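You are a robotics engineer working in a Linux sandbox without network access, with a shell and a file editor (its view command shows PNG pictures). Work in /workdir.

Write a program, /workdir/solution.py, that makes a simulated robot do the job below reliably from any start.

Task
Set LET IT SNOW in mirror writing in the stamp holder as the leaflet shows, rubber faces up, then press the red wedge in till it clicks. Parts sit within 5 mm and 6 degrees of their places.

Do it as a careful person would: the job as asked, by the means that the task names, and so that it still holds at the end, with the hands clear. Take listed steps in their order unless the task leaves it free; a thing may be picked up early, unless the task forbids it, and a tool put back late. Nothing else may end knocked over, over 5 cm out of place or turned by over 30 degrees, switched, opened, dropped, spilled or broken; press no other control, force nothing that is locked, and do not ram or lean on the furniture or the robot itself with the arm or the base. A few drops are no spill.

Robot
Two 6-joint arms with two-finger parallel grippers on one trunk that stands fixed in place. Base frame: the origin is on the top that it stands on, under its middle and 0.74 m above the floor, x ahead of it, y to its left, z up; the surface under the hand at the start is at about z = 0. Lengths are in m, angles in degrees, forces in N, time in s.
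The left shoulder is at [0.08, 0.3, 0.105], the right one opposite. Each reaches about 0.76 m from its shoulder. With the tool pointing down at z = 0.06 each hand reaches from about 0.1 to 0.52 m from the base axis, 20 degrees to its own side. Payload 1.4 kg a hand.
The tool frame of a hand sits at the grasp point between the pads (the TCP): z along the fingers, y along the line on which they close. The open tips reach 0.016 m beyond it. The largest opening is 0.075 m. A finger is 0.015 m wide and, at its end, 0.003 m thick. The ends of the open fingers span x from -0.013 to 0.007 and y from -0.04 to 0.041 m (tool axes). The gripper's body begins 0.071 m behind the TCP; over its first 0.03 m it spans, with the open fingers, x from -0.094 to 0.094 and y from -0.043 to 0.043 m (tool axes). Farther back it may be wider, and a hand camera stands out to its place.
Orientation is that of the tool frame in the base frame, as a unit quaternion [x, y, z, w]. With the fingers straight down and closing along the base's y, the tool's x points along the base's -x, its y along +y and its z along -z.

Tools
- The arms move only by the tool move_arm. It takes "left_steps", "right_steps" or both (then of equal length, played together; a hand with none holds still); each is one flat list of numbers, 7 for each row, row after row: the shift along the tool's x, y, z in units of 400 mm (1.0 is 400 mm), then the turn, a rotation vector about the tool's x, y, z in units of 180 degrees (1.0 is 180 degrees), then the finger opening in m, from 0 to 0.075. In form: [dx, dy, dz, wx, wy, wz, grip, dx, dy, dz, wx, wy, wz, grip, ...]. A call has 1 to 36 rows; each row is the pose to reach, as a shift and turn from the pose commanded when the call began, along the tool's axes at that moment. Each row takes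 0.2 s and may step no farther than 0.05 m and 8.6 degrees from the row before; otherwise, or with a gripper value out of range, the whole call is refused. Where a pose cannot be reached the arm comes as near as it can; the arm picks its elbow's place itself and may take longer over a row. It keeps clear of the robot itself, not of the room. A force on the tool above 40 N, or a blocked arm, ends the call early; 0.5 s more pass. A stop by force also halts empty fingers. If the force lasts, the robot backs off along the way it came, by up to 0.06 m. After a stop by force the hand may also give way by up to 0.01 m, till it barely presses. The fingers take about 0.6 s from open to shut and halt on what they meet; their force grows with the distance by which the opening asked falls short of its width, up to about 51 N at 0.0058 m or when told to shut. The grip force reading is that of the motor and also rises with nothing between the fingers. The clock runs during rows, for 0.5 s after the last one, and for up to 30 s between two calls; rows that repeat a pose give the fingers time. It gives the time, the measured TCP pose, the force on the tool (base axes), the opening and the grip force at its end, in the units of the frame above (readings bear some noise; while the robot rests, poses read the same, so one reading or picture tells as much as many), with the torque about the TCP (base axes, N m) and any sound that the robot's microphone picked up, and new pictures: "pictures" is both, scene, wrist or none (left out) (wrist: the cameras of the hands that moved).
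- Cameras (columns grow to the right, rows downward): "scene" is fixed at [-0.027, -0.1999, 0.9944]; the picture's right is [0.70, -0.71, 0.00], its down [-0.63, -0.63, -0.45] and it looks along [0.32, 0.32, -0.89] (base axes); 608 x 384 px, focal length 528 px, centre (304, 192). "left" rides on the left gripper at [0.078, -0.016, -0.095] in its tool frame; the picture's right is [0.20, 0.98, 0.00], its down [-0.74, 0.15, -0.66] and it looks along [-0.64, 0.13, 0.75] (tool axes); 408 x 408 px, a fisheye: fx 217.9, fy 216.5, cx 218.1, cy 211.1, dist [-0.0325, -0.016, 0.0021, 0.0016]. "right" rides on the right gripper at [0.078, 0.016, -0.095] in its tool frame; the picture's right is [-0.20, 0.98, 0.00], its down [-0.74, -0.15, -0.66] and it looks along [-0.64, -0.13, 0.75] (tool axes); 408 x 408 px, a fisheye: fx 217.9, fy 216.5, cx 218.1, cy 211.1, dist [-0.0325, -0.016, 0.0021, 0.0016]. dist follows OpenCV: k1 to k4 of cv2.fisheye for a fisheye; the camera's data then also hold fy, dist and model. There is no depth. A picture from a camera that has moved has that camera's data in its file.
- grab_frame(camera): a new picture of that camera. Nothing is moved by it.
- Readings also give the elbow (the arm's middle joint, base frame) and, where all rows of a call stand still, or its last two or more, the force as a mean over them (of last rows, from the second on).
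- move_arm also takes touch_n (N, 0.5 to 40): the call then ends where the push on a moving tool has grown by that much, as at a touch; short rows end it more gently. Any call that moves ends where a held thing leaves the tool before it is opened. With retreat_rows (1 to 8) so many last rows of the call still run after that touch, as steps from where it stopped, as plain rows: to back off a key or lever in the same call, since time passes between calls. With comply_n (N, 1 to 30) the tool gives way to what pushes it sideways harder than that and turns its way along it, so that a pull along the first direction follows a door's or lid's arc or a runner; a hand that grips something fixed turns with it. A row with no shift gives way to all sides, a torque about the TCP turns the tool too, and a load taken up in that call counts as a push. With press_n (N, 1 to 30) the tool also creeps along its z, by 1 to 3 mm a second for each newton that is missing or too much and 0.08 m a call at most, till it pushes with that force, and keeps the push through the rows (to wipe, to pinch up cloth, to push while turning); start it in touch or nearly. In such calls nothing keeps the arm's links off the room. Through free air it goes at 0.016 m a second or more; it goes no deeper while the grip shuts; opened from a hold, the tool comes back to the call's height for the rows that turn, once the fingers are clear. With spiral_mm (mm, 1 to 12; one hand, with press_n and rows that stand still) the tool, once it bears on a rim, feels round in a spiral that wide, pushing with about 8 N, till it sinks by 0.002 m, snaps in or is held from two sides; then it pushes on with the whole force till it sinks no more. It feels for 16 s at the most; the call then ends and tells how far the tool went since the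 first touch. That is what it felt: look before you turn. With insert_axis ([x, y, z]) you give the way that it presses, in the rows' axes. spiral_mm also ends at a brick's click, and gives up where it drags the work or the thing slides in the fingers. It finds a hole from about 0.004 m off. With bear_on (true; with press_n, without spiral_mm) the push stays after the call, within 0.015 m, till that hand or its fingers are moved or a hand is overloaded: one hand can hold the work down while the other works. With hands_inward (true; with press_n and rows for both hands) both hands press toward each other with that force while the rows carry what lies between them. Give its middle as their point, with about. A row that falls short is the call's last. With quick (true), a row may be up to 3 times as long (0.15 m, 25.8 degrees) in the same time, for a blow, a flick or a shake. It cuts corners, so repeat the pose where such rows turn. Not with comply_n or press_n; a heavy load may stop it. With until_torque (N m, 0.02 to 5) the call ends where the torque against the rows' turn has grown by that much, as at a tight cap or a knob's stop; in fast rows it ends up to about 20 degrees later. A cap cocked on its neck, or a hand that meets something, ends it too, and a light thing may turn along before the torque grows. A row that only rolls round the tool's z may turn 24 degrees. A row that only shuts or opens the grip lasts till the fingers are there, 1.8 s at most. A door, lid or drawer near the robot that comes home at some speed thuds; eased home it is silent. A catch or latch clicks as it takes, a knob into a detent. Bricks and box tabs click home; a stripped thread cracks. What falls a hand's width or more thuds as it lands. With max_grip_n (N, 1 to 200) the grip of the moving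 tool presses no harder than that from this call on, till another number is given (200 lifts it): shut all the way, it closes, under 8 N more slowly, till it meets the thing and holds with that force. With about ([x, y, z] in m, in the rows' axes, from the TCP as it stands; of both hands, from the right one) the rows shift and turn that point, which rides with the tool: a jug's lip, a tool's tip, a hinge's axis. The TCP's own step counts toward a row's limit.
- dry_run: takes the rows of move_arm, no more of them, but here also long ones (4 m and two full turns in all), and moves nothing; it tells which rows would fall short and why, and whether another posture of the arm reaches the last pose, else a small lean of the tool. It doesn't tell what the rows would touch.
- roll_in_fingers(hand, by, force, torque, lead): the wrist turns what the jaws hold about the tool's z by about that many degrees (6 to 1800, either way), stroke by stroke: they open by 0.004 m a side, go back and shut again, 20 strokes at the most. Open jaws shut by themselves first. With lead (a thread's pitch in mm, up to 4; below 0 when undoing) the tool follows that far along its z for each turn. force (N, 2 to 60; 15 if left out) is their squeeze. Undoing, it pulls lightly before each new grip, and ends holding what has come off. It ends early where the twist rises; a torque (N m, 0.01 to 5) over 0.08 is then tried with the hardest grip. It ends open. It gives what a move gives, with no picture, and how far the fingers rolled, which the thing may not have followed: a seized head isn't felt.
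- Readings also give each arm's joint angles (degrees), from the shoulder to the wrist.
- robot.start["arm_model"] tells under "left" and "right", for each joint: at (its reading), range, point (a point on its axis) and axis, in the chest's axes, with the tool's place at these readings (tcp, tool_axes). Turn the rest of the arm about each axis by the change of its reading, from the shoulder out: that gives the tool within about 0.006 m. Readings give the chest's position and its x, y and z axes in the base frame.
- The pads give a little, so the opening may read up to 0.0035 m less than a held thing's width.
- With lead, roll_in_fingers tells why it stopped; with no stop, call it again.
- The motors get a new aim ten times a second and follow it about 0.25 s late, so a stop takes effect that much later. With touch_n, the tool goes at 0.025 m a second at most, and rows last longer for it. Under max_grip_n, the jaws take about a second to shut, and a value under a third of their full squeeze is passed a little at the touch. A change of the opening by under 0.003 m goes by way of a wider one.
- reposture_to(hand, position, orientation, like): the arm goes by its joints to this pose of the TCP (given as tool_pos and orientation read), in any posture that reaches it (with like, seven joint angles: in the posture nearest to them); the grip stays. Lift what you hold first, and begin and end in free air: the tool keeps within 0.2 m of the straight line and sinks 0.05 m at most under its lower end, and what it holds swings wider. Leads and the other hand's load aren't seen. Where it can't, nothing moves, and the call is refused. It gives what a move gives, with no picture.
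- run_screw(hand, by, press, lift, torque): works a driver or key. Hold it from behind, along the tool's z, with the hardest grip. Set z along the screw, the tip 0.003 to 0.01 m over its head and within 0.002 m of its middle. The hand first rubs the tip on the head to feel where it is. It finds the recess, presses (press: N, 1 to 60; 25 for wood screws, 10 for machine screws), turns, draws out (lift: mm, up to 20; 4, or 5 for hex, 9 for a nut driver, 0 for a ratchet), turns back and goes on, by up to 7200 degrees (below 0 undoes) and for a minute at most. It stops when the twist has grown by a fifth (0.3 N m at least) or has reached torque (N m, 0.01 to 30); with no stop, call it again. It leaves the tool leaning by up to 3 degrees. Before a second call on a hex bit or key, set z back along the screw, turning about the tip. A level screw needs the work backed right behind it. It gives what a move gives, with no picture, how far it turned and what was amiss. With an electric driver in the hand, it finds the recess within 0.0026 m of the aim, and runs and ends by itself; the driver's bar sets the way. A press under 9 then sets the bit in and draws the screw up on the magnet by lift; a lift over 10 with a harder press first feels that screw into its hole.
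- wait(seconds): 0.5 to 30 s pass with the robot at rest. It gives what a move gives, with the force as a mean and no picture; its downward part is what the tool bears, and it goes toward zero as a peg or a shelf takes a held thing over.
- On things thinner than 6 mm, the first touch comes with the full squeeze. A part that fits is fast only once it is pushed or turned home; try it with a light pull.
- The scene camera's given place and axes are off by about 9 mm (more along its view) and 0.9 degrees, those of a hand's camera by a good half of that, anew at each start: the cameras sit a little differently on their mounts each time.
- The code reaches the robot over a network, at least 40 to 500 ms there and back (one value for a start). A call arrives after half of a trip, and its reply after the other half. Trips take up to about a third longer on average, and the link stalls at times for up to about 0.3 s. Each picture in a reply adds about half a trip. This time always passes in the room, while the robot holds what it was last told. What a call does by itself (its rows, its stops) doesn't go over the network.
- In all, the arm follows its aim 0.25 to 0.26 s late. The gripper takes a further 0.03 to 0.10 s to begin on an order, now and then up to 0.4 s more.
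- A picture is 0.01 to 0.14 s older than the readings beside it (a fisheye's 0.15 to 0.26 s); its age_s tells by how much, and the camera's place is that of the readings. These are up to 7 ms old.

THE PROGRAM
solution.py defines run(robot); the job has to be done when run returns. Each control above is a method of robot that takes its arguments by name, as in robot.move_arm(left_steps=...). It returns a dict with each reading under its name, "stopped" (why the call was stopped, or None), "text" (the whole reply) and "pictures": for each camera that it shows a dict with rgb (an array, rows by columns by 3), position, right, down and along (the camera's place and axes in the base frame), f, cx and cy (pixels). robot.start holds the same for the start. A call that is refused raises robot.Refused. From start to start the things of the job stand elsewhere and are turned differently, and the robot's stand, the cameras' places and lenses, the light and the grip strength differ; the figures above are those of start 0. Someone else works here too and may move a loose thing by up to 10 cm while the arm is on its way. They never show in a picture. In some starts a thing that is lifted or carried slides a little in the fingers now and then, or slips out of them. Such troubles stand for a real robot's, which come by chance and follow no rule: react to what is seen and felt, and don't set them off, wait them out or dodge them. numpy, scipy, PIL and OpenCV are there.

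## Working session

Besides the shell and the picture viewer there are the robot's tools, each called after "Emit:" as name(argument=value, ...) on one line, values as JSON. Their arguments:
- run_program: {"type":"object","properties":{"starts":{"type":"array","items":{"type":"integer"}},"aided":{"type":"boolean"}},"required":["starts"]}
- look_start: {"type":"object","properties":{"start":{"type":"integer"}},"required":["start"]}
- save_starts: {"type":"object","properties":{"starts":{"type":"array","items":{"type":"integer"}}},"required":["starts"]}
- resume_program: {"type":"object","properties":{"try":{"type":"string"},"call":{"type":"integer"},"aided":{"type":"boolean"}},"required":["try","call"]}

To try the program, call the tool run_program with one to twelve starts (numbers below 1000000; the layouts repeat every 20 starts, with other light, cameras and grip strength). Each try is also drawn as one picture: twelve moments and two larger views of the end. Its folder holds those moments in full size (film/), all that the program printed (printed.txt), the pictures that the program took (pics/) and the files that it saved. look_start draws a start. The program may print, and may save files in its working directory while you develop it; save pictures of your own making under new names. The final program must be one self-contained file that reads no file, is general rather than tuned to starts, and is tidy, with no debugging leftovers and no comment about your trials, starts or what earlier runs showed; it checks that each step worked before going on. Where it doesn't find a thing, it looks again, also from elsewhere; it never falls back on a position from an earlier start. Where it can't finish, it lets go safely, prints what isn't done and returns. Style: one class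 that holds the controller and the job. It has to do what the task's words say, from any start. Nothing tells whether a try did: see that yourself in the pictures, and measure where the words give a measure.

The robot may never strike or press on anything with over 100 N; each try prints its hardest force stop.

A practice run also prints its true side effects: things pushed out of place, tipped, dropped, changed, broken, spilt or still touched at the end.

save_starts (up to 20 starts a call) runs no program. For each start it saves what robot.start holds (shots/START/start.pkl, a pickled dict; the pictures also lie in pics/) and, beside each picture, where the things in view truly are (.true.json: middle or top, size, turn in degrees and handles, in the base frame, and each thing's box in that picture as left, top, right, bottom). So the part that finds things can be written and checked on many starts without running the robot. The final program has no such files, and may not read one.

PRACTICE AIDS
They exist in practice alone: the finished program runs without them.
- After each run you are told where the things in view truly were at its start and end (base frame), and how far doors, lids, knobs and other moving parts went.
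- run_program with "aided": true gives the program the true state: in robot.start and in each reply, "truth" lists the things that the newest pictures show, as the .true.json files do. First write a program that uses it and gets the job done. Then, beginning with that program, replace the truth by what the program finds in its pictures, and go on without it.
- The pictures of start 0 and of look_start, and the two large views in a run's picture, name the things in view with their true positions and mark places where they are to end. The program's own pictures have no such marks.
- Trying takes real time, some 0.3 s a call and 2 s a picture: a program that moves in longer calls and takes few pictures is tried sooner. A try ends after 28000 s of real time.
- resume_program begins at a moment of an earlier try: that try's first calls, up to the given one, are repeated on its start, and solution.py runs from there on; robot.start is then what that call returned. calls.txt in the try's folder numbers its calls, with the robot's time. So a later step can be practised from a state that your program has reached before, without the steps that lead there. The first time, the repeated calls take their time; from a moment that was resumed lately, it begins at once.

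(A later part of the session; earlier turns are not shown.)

View /workdir/v/m0.png

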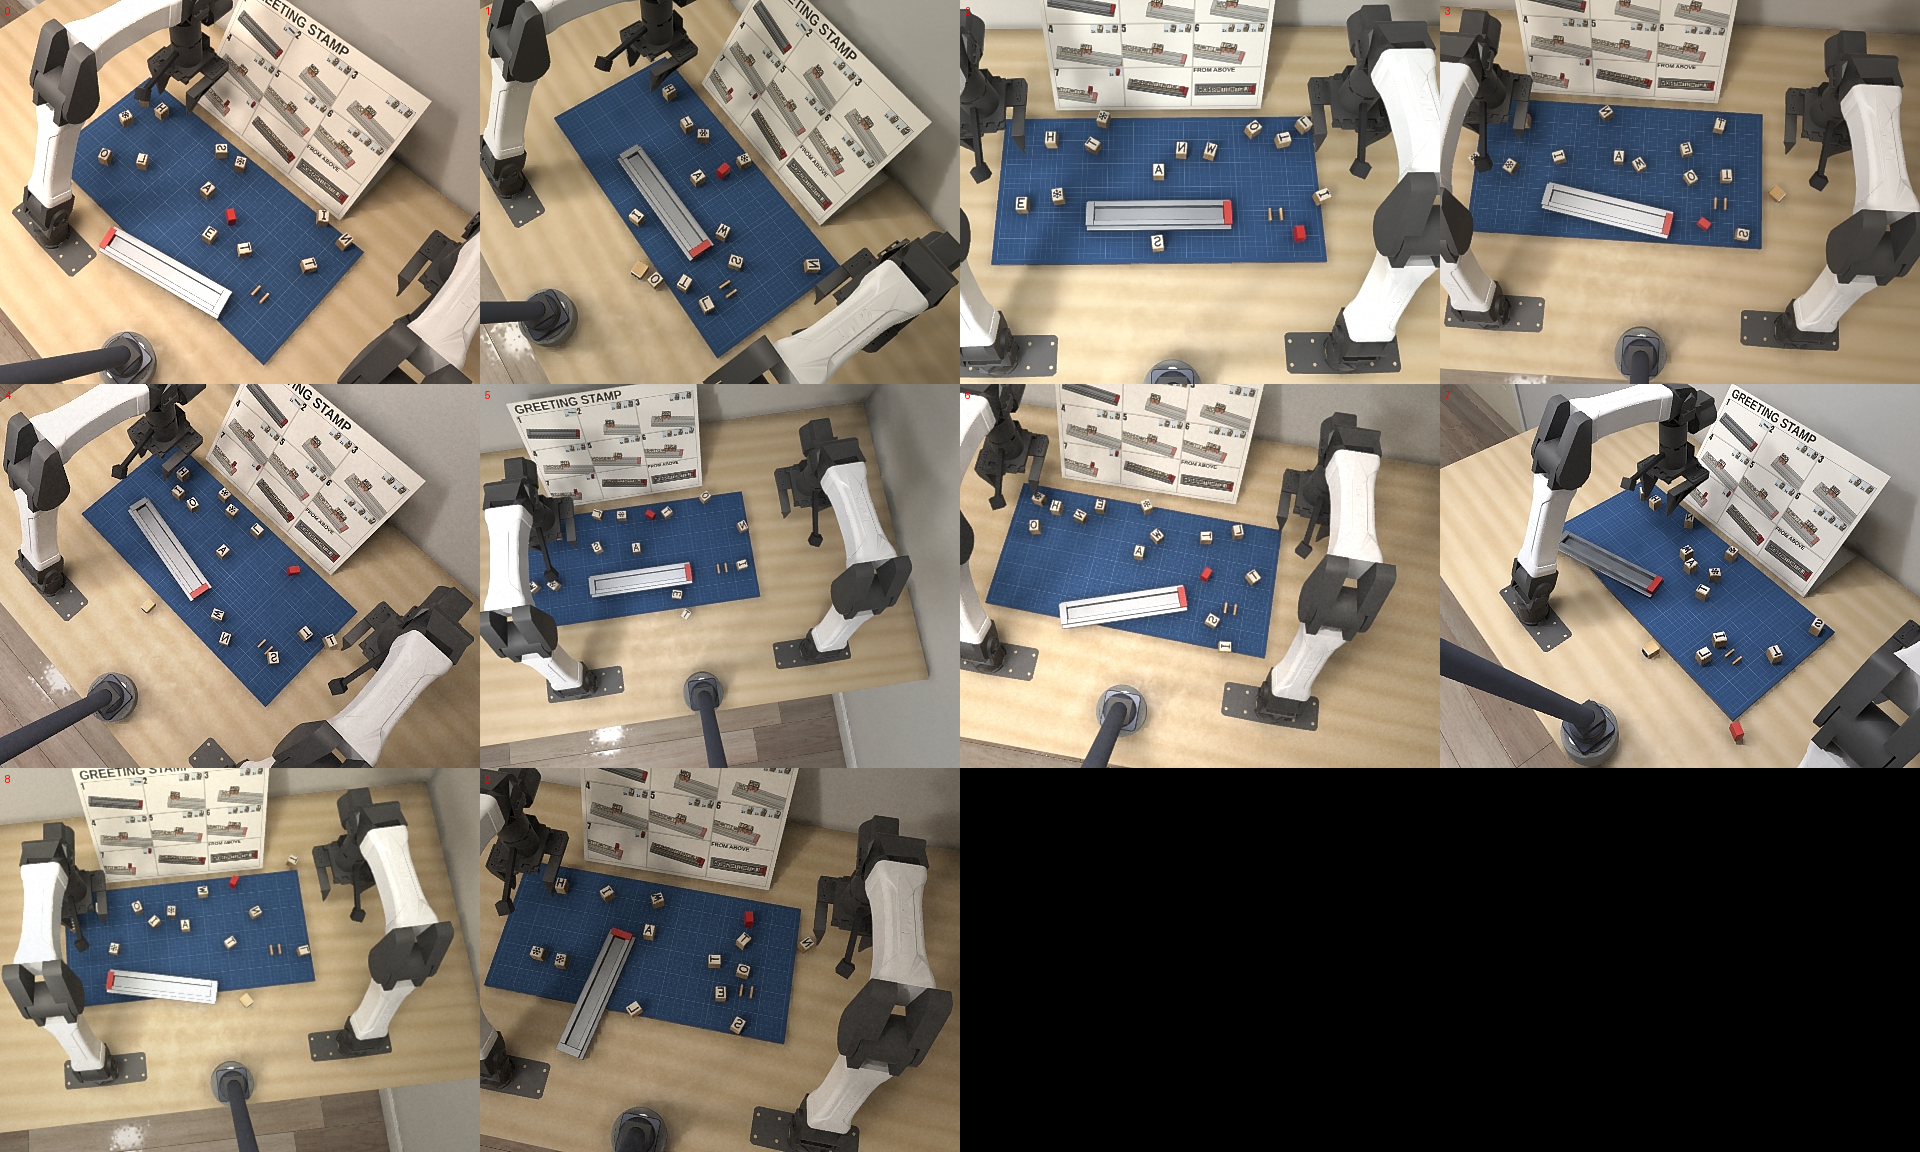

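View /workdir/v/m1.png

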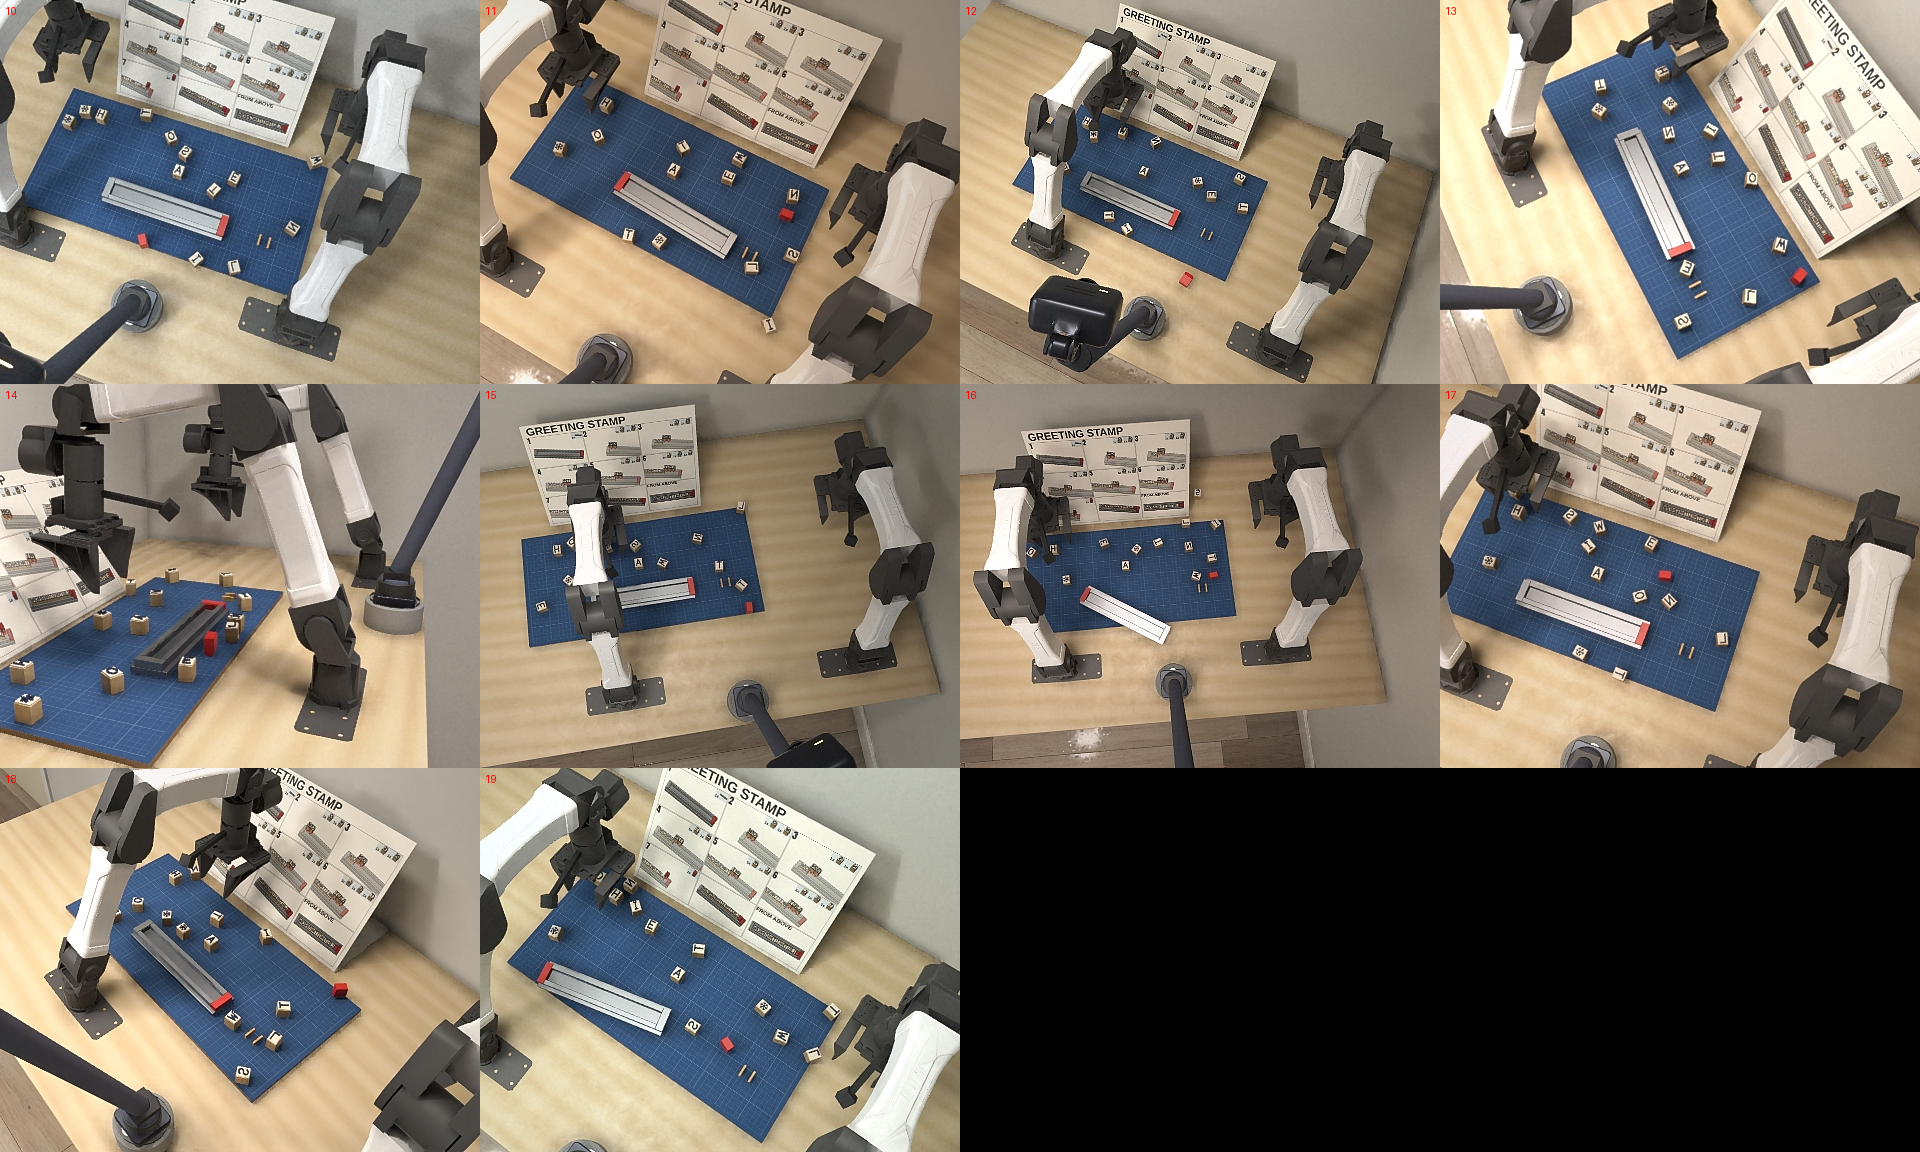

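```bash
mkdir -p /workdir/dev; cd /workdir/dev; cat > base.py <<'E'
import numpy as np, pickle, time, os, sys
from scipy.spatial.transform import Rotation as Rot
np.set_printoptions(precision=4, suppress=True, linewidth=160)

def pose(R, p):
    T = np.eye(4); T[:3, :3] = R; T[:3, 3] = p
    return T
def inv(T):
    return pose(T[:3, :3].T, -T[:3, :3].T @ T[:3, 3])
def rot(axis, deg):
    return Rot.from_euler(axis, deg, degrees=True).as_matrix()
DOWN = np.diag([-1., 1., -1.])
def down(p, yaw=0, pitch=0):
    return pose(rot('z', yaw) @ DOWN @ rot('y', pitch), p)

class Arm:
    def __init__(s, m, chest):
        k = [0, 1, 3, 4, 5, 6]
        s.at = np.array(m['at'])[k]; s.range = np.array(m['range'])[k]
        s.point = np.array(m['point'])[k] + chest
        a = np.array(m['axis'])[k]; s.axis = a / np.linalg.norm(a, axis=1)[:, None]
        s.tool = pose(Rot.from_matrix(np.array(m['tool_axes']).T).as_matrix(), np.array(m['tcp']) + chest)
    def fk(s, q):
        T = np.eye(4); P = []; A = []
        for i in range(6):
            P.append(T[:3, :3] @ s.point[i] + T[:3, 3]); A.append(T[:3, :3] @ s.axis[i])
            R = Rot.from_rotvec(s.axis[i] * np.radians(q[i] - s.at[i])).as_matrix()
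            T = T @ pose(R, s.point[i] - R @ s.point[i])
        return T @ s.tool, np.array(P), np.array(A)
    def ik(s, G, q0=None):
        q = np.array(s.at if q0 is None else q0, float)
        for it in range(60):
            T, P, A = s.fk(q)
            e = np.r_[G[:3, 3] - T[:3, 3], 0.2 * Rot.from_matrix(G[:3, :3] @ T[:3, :3].T).as_rotvec()]
            if np.linalg.norm(e) < 1e-5: break
            J = np.vstack([np.cross(A, T[:3, 3] - P).T, 0.2 * A.T])
            d = np.degrees(np.linalg.solve(J.T @ J + 1e-5 * np.eye(6), J.T @ e))
            q += d * min(1, 25 / np.abs(d).max())
        return q, np.linalg.norm(e), np.minimum(q - s.range[:, 0], s.range[:, 1] - q).min()

class X:
    def __init__(s, robot):
        s.r = robot; s.last = robot.start; s.log = []; s.grip = {'left': .075, 'right': .075}
        s.keep('start', robot.start)
    def keep(s, tag, r):
        s.last = r; s.log.append((tag, r)); return r
    def T(s, h):
        return pose(Rot.from_quat(s.last[h + '_orientation']).as_matrix(), s.last[h + '_tool_pos'])
    def rel(s, h, D, grip=None, step=.03, dstep=7, hold=0, tag='', **kw):
        if grip is not None: s.grip[h] = grip
        rv = Rot.from_matrix(D[:3, :3]).as_rotvec(degrees=True); d = D[:3, 3]
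        n = int(max(1, np.ceil(np.linalg.norm(d) / step), np.ceil(np.linalg.norm(rv) / dstep)))
        assert n + hold <= 36, n
        rows = []
        for i in list(range(1, n + 1)) + [n] * hold:
            rows += list(d * i / n / .4) + list(rv * i / n / 180) + [s.grip[h]]
        return s.keep(tag, s.r.move_arm(**{h + '_steps': [float(v) for v in rows]}, **kw))
    def go(s, h, G, **kw):
        return s.rel(h, inv(s.T(h)) @ G, **kw)
    def shift(s, h, d, **kw):
        return s.rel(h, pose(np.eye(3), s.T(h)[:3, :3].T @ np.array(d, float)), **kw)
    def err(s, h, G):
        T = s.T(h)
        return np.r_[(T[:3, 3] - G[:3, 3]) * 1000, Rot.from_matrix(T[:3, :3] @ G[:3, :3].T).as_rotvec(degrees=True)].round(2)
    def pic(s, cam, tag=''):
        return s.keep(tag, s.r.grab_frame(camera=cam))
    def save(s):
        pickle.dump(s.log, open('log.pkl', 'wb'))
E
cat > e1.py <<'E'
def run(robot):
    x = X(robot)
    print(os.getcwd(), os.listdir('.'), sys.version, os.cpu_count(), os.path.exists('/workdir/dev'))
    print([m for m in dir(robot) if not m.startswith('_')])
    h = 'left'
    def visit(G, tag, n=2):
        for i in range(n):
            r = x.go(h, G); print(tag, i, x.err(h, G), r['stopped'], r[h + '_joint angles'], r[h+'_contact_force'], r['t'])
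        r = x.pic(h, tag)
        return r
    r = visit(down([.40, .15, .12], 0, 0), 'a')
    print({k: v for k, v in r.items() if k != 'pictures'})
    # leaflet
    visit(down([.44, .02, .12], 0, -35), 'leaf')
    visit(down([.48, -.08, .06], 0, -35), 'leaf2')
    visit(down([.48, .02, .06], 0, -35), 'leaf3')
    visit(down([.48, .13, .06], 0, -35), 'leaf4')
    visit(down([.46, .02, .14], 0, -50), 'leaf5')
    # holder
    visit(down([.31, .12, .10], 0, 0), 'h0')
    visit(down([.31, .12, .06], 0, 0), 'h1')
    visit(down([.31, .12, .06], -90, 0), 'h2')
    visit(down([.31, .0, .06], -90, 0), 'h3')
    visit(down([.31, -.08, .06], -90, 0), 'h4')
    visit(down([.31, -.08, .06], 0, 0), 'h5')
    x.save()
E
cat base.py e1.py > ../solution.py
cat > ikt.py <<'E'
from base import *
d=pickle.load(open('../shots/0/start.pkl','rb'))
a=Arm(d['arm_model']['left'],np.array(d['chest position']))
for p,y,pi in [([.44,.02,.12],0,-35),([.48,-.08,.06],0,-35),([.46,.02,.14],0,-50),([.31,-.08,.06],0,0),([.31,-.08,.06],-90,0)]:
    print(a.ik(down(p,y,pi)), down(p,y,pi)[:3,2])
for z in (.03,.08,.13,.18,.23):
    print(z)
    for r in np.arange(.1,.66,.05):
        q,e,m=a.ik(down([.06+r,.3,z])); print('  ',round(r,2),q.round(0),round(e,4),round(m))
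E
python3 ikt.py
```

```text
(array([ 41.1149,  26.8288,  75.4842,  49.8725, 112.1628,  35.5631]), np.float64(1.9820097394384833e-08), np.float64(38.12753186125687)) [ 0.5736  0.     -0.8192]
(array([ 46.4827,  57.7168,  36.4157,  60.1254, 114.5826,  40.7834]), np.float64(1.1167846115233173e-06), np.float64(27.874630201268566)) [ 0.5736  0.     -0.8192]
(array([ 42.928 ,  20.1151,  87.3925,  31.3827, 121.4544,  30.8735]), np.float64(1.0840730507747588e-08), np.float64(56.5455801129216)) [ 0.766   0.     -0.6428]
(array([52.2543, 53.0609, 42.3437, 84.5921, 90.0013, 52.2554]), np.float64(1.0551958401151264e-06), np.float64(3.4078660902077615)) [ 0.  0. -1.]
(array([ 59.4666,  59.661 ,  29.8784,  90.4552,  90.0005, -30.5324]), np.float64(1.3043061247665173e-06), np.float64(-2.455234304232434)) [ 0.  0. -1.]
0.03
   0.1 [  0. -27. 147.  60.  90.   0.] 0.0 28
   0.15 [  0. -13. 138.  55.  90.   0.] 0.0 33
   0.2 [  0.  -2. 129.  53.  90.   0.] 0.0 35
   0.25 [  0.   9. 117.  54.  90.   0.] 0.0 34
   0.3 [  0.  19. 104.  57.  90.   0.] 0.0 31
   0.35 [ 0. 30. 89. 61. 90.  0.] 0.0 27
   0.4 [ 0. 41. 70. 69. 90.  0.] 0.0 19
   0.45 [ 0. 58. 41. 82. 90.  0.] 0.0 6
   0.5 [ 0. 66. 27. 87. 90.  0.] 0.0354 1
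   0.55 [ 0. 69. 23. 87. 90.  0.] 0.0841 1
   0.6 [ 0. 71. 22. 86. 90.  0.] 0.1314 2
   0.65 [ 0. 72. 22. 85. 90.  0.] 0.1786 3
0.08
   0.1 [  0. -29. 136.  73.  90.   0.] 0.0 15
   0.15 [  0. -17. 129.  68.  90.   0.] 0.0 20
   0.2 [  0.  -5. 120.  65.  90.   0.] 0.0 23
   0.25 [  0.   6. 109.  65.  90.   0.] 0.0 23
   0.3 [ 0. 16. 96. 68. 90.  0.] 0.0 20
   0.35 [ 0. 28. 80. 72. 90.  0.] 0.0 16
   0.4 [ 0. 41. 60. 80. 90.  0.] 0.0 8
   0.45 [  0.  70.   4. 106.  90.   0.] 0.0053 -18
   0.5 [ 0. 63. 22. 94. 90.  0.] 0.0545 -6
   0.55 [ 0. 65. 22. 92. 90.  0.] 0.0999 -4
   0.6 [ 0. 67. 22. 90. 90.  0.] 0.1458 -2
   0.65 [ 0. 68. 22. 89. 90.  0.] 0.1922 -1
0.13
   0.1 [  0. -28. 125.  84.  90.   0.] 0.0 4
   0.15 [  0. -17. 118.  79.  90.   0.] 0.0 9
   0.2 [  0.  -6. 109.  77.  90.   0.] 0.0 11
   0.25 [ 0.  5. 99. 77. 90.  0.] 0.0 11
   0.3 [ 0. 16. 85. 79. 90.  0.] 0.0 9
   0.35 [ 0. 28. 68. 84. 90.  0.] 0.0 4
   0.4 [ 0. 44. 42. 94. 90.  0.] 0.0 -6
   0.45 [  0.  57.  22. 101.  90.   0.] 0.0317 -13
   0.5 [ 0. 59. 22. 98. 90.  0.] 0.075 -10
   0.55 [ 0. 61. 22. 96. 90.  0.] 0.119 -8
   0.6 [ 0. 63. 22. 94. 90.  0.] 0.1637 -6
   0.65 [ 0. 64. 22. 92. 90.  0.] 0.2089 -4
0.18
   0.1 [  0. -26. 112.  94.  90.   0.] 0.0 -6
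   0.15 [  0. -16. 105.  90.  90.   0.] 0.0 -2
   0.2 [ 0. -5. 97. 88. 90.  0.] 0.0 0
   0.25 [ 0.  6. 86. 88. 90.  0.] 0.0 0
   0.3 [ 0. 18. 71. 91. 90.  0.] 0.0 -3
   0.35 [ 0. 32. 51. 97. 90.  0.] 0.0 -9
   0.4 [  0.  49.  22. 108.  90.   0.] 0.0172 -20
   0.45 [  0.  52.  22. 105.  90.   0.] 0.0575 -17
   0.5 [  0.  55.  22. 103.  90.   0.] 0.099 -15
   0.55 [  0.  57.  22. 100.  90.   0.] 0.1414 -12
   0.6 [ 0. 59. 22. 98. 90.  0.] 0.1847 -10
   0.65 [ 0. 60. 22. 96. 90.  0.] 0.2287 -8
0.23
   0.1 [  0. -22.  97. 105.  90.   0.] 0.0 -17
   0.15 [  0. -12.  91. 101.  90.   0.] 0.0 -13
   0.2 [  0.  -1.  82. 100.  90.   0.] 0.0 -12
   0.25 [  0.  10.  69. 101.  90.   0.] 0.0 -13
   0.3 [  0.  23.  52. 105.  90.   0.] 0.0 -17
   0.35 [  0.  56.  -8. 132.  90.   0.] 0.0068 -44
   0.4 [  0.  45.  22. 112.  90.   0.] 0.0482 -24
   0.45 [  0.  48.  22. 109.  90.   0.] 0.0864 -21
   0.5 [  0.  51.  22. 106.  90.   0.] 0.126 -18
   0.55 [  0.  53.  22. 104.  90.   0.] 0.1668 -16
   0.6 [  0.  55.  22. 101.  90.   0.] 0.2085 -13
   0.65 [ 0. 57. 22. 99. 90.  0.] 0.2512 -11
```

```bash
cd /workdir/dev; sed -i 's/visit(down(\[.31, .0, .06\], -90, 0), .h3.)/visit(down([.31, .05, .06], -90, 0), "h3")/; s/visit(down(\[.31, -.08, .06\], -90, 0), .h4.)/visit(down([.31, -.06, .06], -90, -15), "h4")/; s/visit(down(\[.40, .15, .12\], 0, 0)/visit(down([.40, .15, .10], 0, 0)/' e1.py; cat base.py e1.py > ../solution.py
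```

```text
(no output)
```

Emit:
run_program(starts=[2], aided=true)

```text
start 2: the program crashed; ended at 4 s after 3 calls; force stops 0; side effects: none; picture: runs/003_start2/film.png
truly, at the start (base frame, m): stamp holder middle [0.31, 0.02, 0.021], turned -90.0 degrees; letter w stamp middle [0.437, -0.081, 0.024], turned -109.0 degrees; letter o stamp middle [0.484, -0.168, 0.024], turned -144.0 degrees; letter n stamp middle [0.44, -0.025, 0.024], turned -95.0 degrees; letter s stamp middle [0.254, 0.023, 0.024], turned 96.0 degrees; snowflake stamp middle [0.347, 0.21, 0.024], turned 99.0 degrees; letter t stamp middle [0.451, 0.148, 0.024], turned -32.0 degrees; letter i stamp middle [0.342, -0.289, 0.024], turned 22.0 degrees; snowflake stamp middle [0.509, 0.129, 0.024], turned -108.0 degrees; letter t stamp middle [0.46, -0.225, 0.024], turned 14.0 degrees; letter e stamp middle [0.33, 0.276, 0.024], turned 91.0 degrees; letter l stamp middle [0.493, -0.269, 0.024], turned 124.0 degrees; locking wedge middle [0.269, -0.238, 0.025], turned -86.0 degrees; letter h stamp middle [0.465, 0.23, 0.024], turned -90.0 degrees; letter a stamp middle [0.395, 0.02, 0.024], turned -90.0 degrees; blue project board middle [0.37, 0.02, 0.009], turned -90.0 degrees
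truly, at the end (base frame, m): stamp holder middle [0.31, 0.02, 0.021], turned -90.0 degrees; letter w stamp middle [0.437, -0.081, 0.024], turned -109.0 degrees; letter o stamp middle [0.484, -0.168, 0.024], turned -144.0 degrees; letter n stamp middle [0.44, -0.025, 0.024], turned -95.0 degrees; letter s stamp middle [0.254, 0.023, 0.024], turned 96.0 degrees; snowflake stamp middle [0.347, 0.21, 0.024], turned 99.0 degrees; letter t stamp middle [0.451, 0.148, 0.024], turned -32.0 degrees; letter i stamp middle [0.342, -0.289, 0.024], turned 22.0 degrees; snowflake stamp middle [0.509, 0.129, 0.024], turned -108.0 degrees; letter t stamp middle [0.46, -0.225, 0.024], turned 14.0 degrees; letter e stamp middle [0.33, 0.276, 0.024], turned 91.0 degrees; letter l stamp middle [0.493, -0.269, 0.024], turned 124.0 degrees; locking wedge middle [0.269, -0.238, 0.025], turned -86.0 degrees; letter h stamp middle [0.465, 0.23, 0.024], turned -90.0 degrees; letter a stamp middle [0.395, 0.02, 0.024], turned -90.0 degrees; blue project board middle [0.37, 0.02, 0.009], turned -90.0 degrees
, 'foot_top_z': [0.009, 0.039]}, {'name': 'snowflake stamp', 'centre': [0.347, 0.21, 0.024], 'size': [0.02, 0.024, 0.03], 'yaw': 99.0, 'tilt': 0, 'foot_top_z': [0.009, 0.039]}, {'name': 'letter t stamp', 'centre': [0.451, 0.148, 0.024], 'size': [0.02, 0.024, 0.03], 'yaw': -32.0, 'tilt': 0, 'foot_top_z': [0.009, 0.039]}, {'name': 'letter i stamp', 'centre': [0.342, -0.289, 0.024], 'size': [0.02, 0.024, 0.03], 'yaw': 22.0, 'tilt': 0, 'foot_top_z': [0.009, 0.039]}, {'name': 'snowflake stamp', 'centre': [0.509, 0.129, 0.024], 'size': [0.02, 0.024, 0.03], 'yaw': -108.0, 'tilt': 0, 'foot_top_z': [0.009, 0.039]}, {'name': 'letter t stamp', 'centre': [0.46, -0.225, 0.024], 'size': [0.02, 0.024, 0.03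], 'yaw': 14.0, 'tilt': 0, 'foot_top_z': [0.009, 0.039]}, {'name': 'letter e stamp', 'centre': [0.33, 0.276, 0.024], 'size': [0.02, 0.024, 0.03], 'yaw': 91.0, 'tilt': 0, 'foot_top_z': [0.009, 0.039]}, {'name': 'letter l stamp', 'centre': [0.493, -0.269, 0.024], 'size': [0.02, 0.024, 0.03], 'yaw': 124.0, 'tilt': 0, 'foot_top_z': [0.009, 0.039]}, {'name': 'locking wedge', 'centre': [0.269, -0.238, 0.025], 'size': [0.016, 0.024, 0.032], 'yaw': -86.0, 'tilt': 0, 'foot_top_z': [0.009, 0.041]}, {'name': 'letter h stamp', 'centre': [0.465, 0.23, 0.024], 'size': [0.02, 0.024, 0.03], 'yaw': -90.0, 'tilt': 0, 'foot_top_z': [0.009, 0.039]}, {'name': 'letter a stamp', 'centre': [0.395, 0.02, 0.024], 'size': [0.02, 0.024, 0.03], 'yaw': -90.0, 'tilt': 0, 'foot_top_z': [0.009, 0.039]}, {'name': 'blue project board', 'centre': [0.37, 0.02, 0.009], 'size': [0.62, 0.3, 0.019], 'yaw': -90.0, 'tilt': 0, 'foot_top_z': [0.0, 0.019]}]}
Traceback (most recent call last):
  File "solution.py", line 82, in run
    visit(down([.44, .02, .12], 0, -35), 'leaf')
    ~~~~~^^^^^^^^^^^^^^^^^^^^^^^^^^^^^^^^^^^^^^^
  File "solution.py", line 76, in visit
    r = x.go(h, G); print(tag, i, x.err(h, G), r['stopped'], r[h + '_joint angles'], r[h+'_contact_force'], r['t'])
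  File "solution.py", line 59, in go
    return s.rel(h, inv(s.T(h)) @ G, **kw)
                        ~~~^^^
  File "solution.py", line 48, in T
    return pose(Rot.from_quat(s.last[h + '_orientation']).as_matrix(), s.last[h + '_tool_pos'])
                              ~~~~~~^^^^^^^^^^^^^^^^^^^^
KeyError: 'left_orientation'
```

```bash
cd /workdir/dev; head -c 1200 ../runs/003_start2/printed.txt; ls ../runs/003_start2; python3 - <<'E'
s=open('base.py').read()
s=s.replace("""        return s.keep(tag, s.r.grab_frame(camera=cam))""","""        r = s.r.grab_frame(camera=cam); s.log.append((tag, {**{k: v for k, v in s.last.items() if k not in ('pictures', 'truth')}, **r})); return r""")
open('base.py','w').write(s)
s=open('e1.py').read()
s=s.replace("print({k: v for k, v in r.items() if k != 'pictures'})","print(list(r))")
open('e1.py','w').write(s)
E
cat base.py e1.py > ../solution.py
```

```text
/workdir/runs/003_start2 ['.link', 'solution.py', 'printed.txt', 'pics'] 3.13.15 (main, Aug  5 2026, 12:25:43) [GCC 15.3.0] 2 True
['Refused', 'start']
a 0 [-1.5   1.8   0.6  -0.57  0.34 -0.92] None [21.0, 31.7, 0.0, 69.6, 78.8, 89.4, 20.2] [-2.1, 0.4, -1.4] 1.8
a 1 [ 0.5  -1.   -0.1   0.   -0.11  0.23] None [21.4, 32.2, 0.0, 68.9, 78.8, 90.0, 21.7] [-2.3, 1.2, -1.8] 3.0
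{'stopped': None, 'text': 'taken', 'taken': '', 'truth': [{'name': 'stamp holder', 'centre': [0.31, 0.02, 0.021], 'size': [0.27, 0.058, 0.024], 'yaw': -90.0, 'tilt': 0, 'foot_top_z': [0.009, 0.033]}, {'name': 'letter w stamp', 'centre': [0.437, -0.081, 0.024], 'size': [0.02, 0.024, 0.03], 'yaw': -109.0, 'tilt': 0, 'foot_top_z': [0.009, 0.039]}, {'name': 'letter o stamp', 'centre': [0.484, -0.168, 0.024], 'size': [0.02, 0.024, 0.03], 'yaw': -144.0, 'tilt': 0, 'foot_top_z': [0.009, 0.039]}, {'name': 'letter n stamp', 'centre': [0.44, -0.025, 0.024], 'size': [0.02, 0.024, 0.03], 'yaw': -95.0, 'tilt': 0, 'foot_top_z': [0.009, 0.039]}, {'name': 'letter s stamp', 'centre': [0.254, 0.023, 0.024], 'size': [0.02, 0.024, 0.03], 'yaw': 96.0, 'tilt': 0, 'foot_top_z': [0.009, 0.039]}, {'name': 'snowflake stamp', 'centre': [0.34calls.txt
film
film.png
pics
printed.txt
solution.py
```

Emit:
run_program(starts=[2], aided=true)

```text
start 2: the program ran to its end; ended at 51 s after 36 calls; force stops 0; side effects: none; picture: runs/004_start2/film.png
truly, at the start (base frame, m): stamp holder middle [0.31, 0.02, 0.021], turned -90.0 degrees; letter w stamp middle [0.437, -0.081, 0.024], turned -109.0 degrees; letter o stamp middle [0.484, -0.168, 0.024], turned -144.0 degrees; letter n stamp middle [0.44, -0.025, 0.024], turned -95.0 degrees; letter s stamp middle [0.254, 0.023, 0.024], turned 96.0 degrees; snowflake stamp middle [0.347, 0.21, 0.024], turned 99.0 degrees; letter t stamp middle [0.451, 0.148, 0.024], turned -32.0 degrees; letter i stamp middle [0.342, -0.289, 0.024], turned 22.0 degrees; snowflake stamp middle [0.509, 0.129, 0.024], turned -108.0 degrees; letter t stamp middle [0.46, -0.225, 0.024], turned 14.0 degrees; letter e stamp middle [0.33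, 0.276, 0.024], turned 91.0 degrees; letter l stamp middle [0.493, -0.269, 0.024], turned 124.0 degrees; locking wedge middle [0.269, -0.238, 0.025], turned -86.0 degrees; letter h stamp middle [0.465, 0.23, 0.024], turned -90.0 degrees; letter a stamp middle [0.395, 0.02, 0.024], turned -90.0 degrees; blue project board middle [0.37, 0.02, 0.009], turned -90.0 degrees
truly, at the end (base frame, m): stamp holder middle [0.31, 0.02, 0.021], turned -90.0 degrees; letter w stamp middle [0.437, -0.081, 0.024], turned -109.0 degrees; letter o stamp middle [0.484, -0.168, 0.024], turned -144.0 degrees; letter n stamp middle [0.44, -0.025, 0.024], turned -95.0 degrees; letter s stamp middle [0.254, 0.023, 0.024], turned 96.0 degrees; snowflake stamp middle [0.347, 0.21, 0.024], turned 99.0 degrees; letter t stamp middle [0.451, 0.148, 0.024], turned -32.0 degrees; letter i stamp middle [0.342, -0.289, 0.024], turned 22.0 degrees; snowflake stamp middle [0.509, 0.129, 0.024], turned -108.0 degrees; letter t stamp middle [0.46, -0.225, 0.024], turned 14.0 degrees; letter e stamp middle [0.33, 0.276, 0.024], turned 91.0 degrees; letter l stamp middle [0.493, -0.269, 0.024], turned 124.0 degrees; locking wedge middle [0.269, -0.238, 0.025], turned -86.0 degrees; blue project board middle [0.37, 0.02, 0.009], turned -90.0 degrees; greeting stamp leaflet middle [0.637, 0.02, 0.133], turned -90.0 degrees; letter h stamp middle [0.465, 0.23, 0.024], turned -90.0 degrees
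  -4.8   0.64  1.9  -0.52] None [41.3, 27.5, 0.0, 74.9, 51.6, 111.4, 35.6] [0.0, -1.3, 0.8] 5.8
leaf 1 [ 3.7  -0.6  -0.9   0.16 -1.    0.65] None [41.2, 27.1, 0.0, 75.6, 49.0, 113.3, 35.9] [1.8, -1.7, 0.4] 7.0
leaf2 0 [10.5  -4.4  10.4  -1.56 -1.98 -0.01] None [46.1, 58.4, 0.0, 33.7, 59.3, 114.6, 40.1] [-1.5, 2.0, -0.7] 9.7
leaf2 1 [-4.2   2.9  -8.    1.26  1.17 -0.2 ] None [46.6, 58.0, 0.0, 37.3, 60.6, 114.6, 40.7] [2.7, -3.6, 0.2] 10.9
leaf3 0 [-3.8   6.2   0.3   1.15  0.67  1.69] None [37.8, 34.8, 0.0, 76.6, 41.4, 111.8, 33.8] [1.6, -0.8, 1.1] 13.5
leaf3 1 [ 0.9  -1.6   0.8  -0.47 -0.38 -0.03] None [37.9, 34.7, 0.0, 77.2, 38.6, 110.5, 32.5] [-0.6, -0.7, -0.6] 14.7
leaf4 0 [ 0.9  -0.6  -1.7  -0.22 -0.17 -0.07] None [25.2, 21.4, 0.0, 98.2, 27.7, 104.0, 21.1] [1.6, -0.8, -0.2] 17.5
leaf4 1 [ 1.8  -0.7  -0.6  -0.37 -0.28 -0.36] None [25.1, 21.4, 0.0, 98.0, 27.7, 103.7, 20.8] [0.4, -0.3, -0.7] 18.7
leaf5 0 [-0.4  -3.6   3.9  -1.17 -0.21 -1.56] None [42.8, 19.3, 0.0, 87.9, 30.2, 119.8, 30.0] [-1.1, 1.8, 0.0] 21.5
leaf5 1 [-0.2   1.5   0.3   0.52  0.1   0.24] None [42.9, 20.2, 0.0, 87.1, 32.0, 121.8, 30.8] [-2.1, 1.3, -1.0] 22.7
h0 0 [ 4.   -0.3  -0.6   1.37 -1.15  1.49] None [31.8, 16.4, 0.0, 91.3, 71.9, 91.7, 33.4] [0.9, -1.3, -0.2] 26.1
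h0 1 [-2.8  -0.4   0.5  -0.11  0.69 -0.11] None [31.6, 16.1, 0.0, 91.9, 72.6, 89.5, 31.5] [1.6, -1.3, 0.5] 27.3
h1 0 [-5.5   1.4   3.3   0.    1.15 -0.23] None [31.5, 17.1, 0.0, 99.3, 64.7, 89.3, 31.2] [-0.5, 0.0, 0.5] 29.4
h1 1 [ 1.3  -0.9  -1.3  -0.69 -0.11  0.  ] None [31.2, 17.4, 0.0, 99.7, 62.5, 89.4, 31.2] [-0.1, 0.3, 0.7] 30.7
h2 0 [-0.7  -0.2  -2.8  -0.    0.16  1.46] None [41.8, 15.8, 0.0, 102.0, 62.3, 89.9, -46.7] [1.3, -1.7, -0.4] 35.0
h2 1 [ 0.7  -1.1   0.1  -0.24 -0.41 -1.13] None [42.0, 15.2, 0.0, 102.1, 62.3, 90.1, -49.0] [1.3, -1.9, -0.4] 36.3
h3 0 [ 0.9  -0.7   1.1  -0.41 -0.57 -1.46] None [49.7, 25.8, 0.0, 87.4, 66.2, 90.1, -41.7] [-1.1, 2.5, -0.2] 38.7
h3 1 [ 0.1   1.5   0.1   0.16  0.   -0.  ] None [49.5, 26.3, 0.0, 87.0, 66.9, 90.1, -40.4] [-0.9, 2.7, 0.2] 40.0
h4 0 [ 0.9   3.1  -1.5   1.35 -0.26  0.52] None [55.2, 35.2, 0.0, 72.5, 60.7, 82.6, -33.6] [-1.6, 2.6, 0.0] 42.7
h4 1 [ 0.4  -0.3  -2.4   0.13  0.3   0.45] None [55.1, 35.1, 0.0, 73.0, 59.7, 81.4, -33.6] [0.8, -1.8, 0.3] 43.9
h5 0 [ 0.1  -5.2   4.4  -1.83  0.11 -1.83] None [52.3, 53.1, 0.0, 41.3, 84.2, 88.8, 50.6] [-2.2, 3.0, -0.5] 48.3
h5 1 [-1.5   0.5  -0.1   0.34  0.34  1.15] None [52.3, 53.0, 0.0, 42.5, 84.9, 90.0, 53.5] [1.4, -0.3, 0.9] 49.6
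```

```bash
cd /workdir/dev; ls ../runs/004_start2 ../runs/004_start2/film; cat > mont.py <<'E'
import pickle,sys,cv2,numpy as np
def mont(imgs,path,cols=3,scale=1.5,labels=None):
    ims=[cv2.resize(np.ascontiguousarray(i),None,fx=scale,fy=scale,interpolation=cv2.INTER_CUBIC) for i in imgs]
    H=max(i.shape[0] for i in ims);W=max(i.shape[1] for i in ims)
    rows=-(-len(ims)//cols); M=np.zeros((rows*H,cols*W,3),np.uint8)
    for k,i in enumerate(ims):
        if i.ndim==2: i=np.dstack([i]*3)
        i=np.clip(i,0,255).astype(np.uint8).copy()
        if labels is not None: cv2.putText(i,str(labels[k]),(2,12),0,.42,(255,255,0),1)
        M[k//cols*H:k//cols*H+i.shape[0],k%cols*W:k%cols*W+i.shape[1]]=i
    cv2.imwrite(path,M[...,::-1])
def pics(run):
    L=pickle.load(open(f'/workdir/runs/{run}/log.pkl','rb'))
    return [(t,c,p,r) for t,r in L for c,p in (r.get('pictures') or {}).items()]
E
python3 -c "
from mont import *
P=pics('004_start2')[3:]
mont([p['rgb'] for t,c,p,r in P[1:5]],'../v/a.png',2,2,[t for t,*_ in P[1:5]])
mont([p['rgb'] for t,c,p,r in P[6:12]],'../v/b.png',3,1.5,[t for t,*_ in P[6:12]])
"
```

```text
../runs/004_start2:
calls.txt
film
film.png
log.pkl
pics
printed.txt
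solution.py

../runs/004_start2/film:
00_0s.png
01_6s.png
02_11s.png
03_11s.png
04_18s.png
05_23s.png
06_28s.png
07_35s.png
08_40s.png
09_40s.png
10_48s.png
11_51s.png
```

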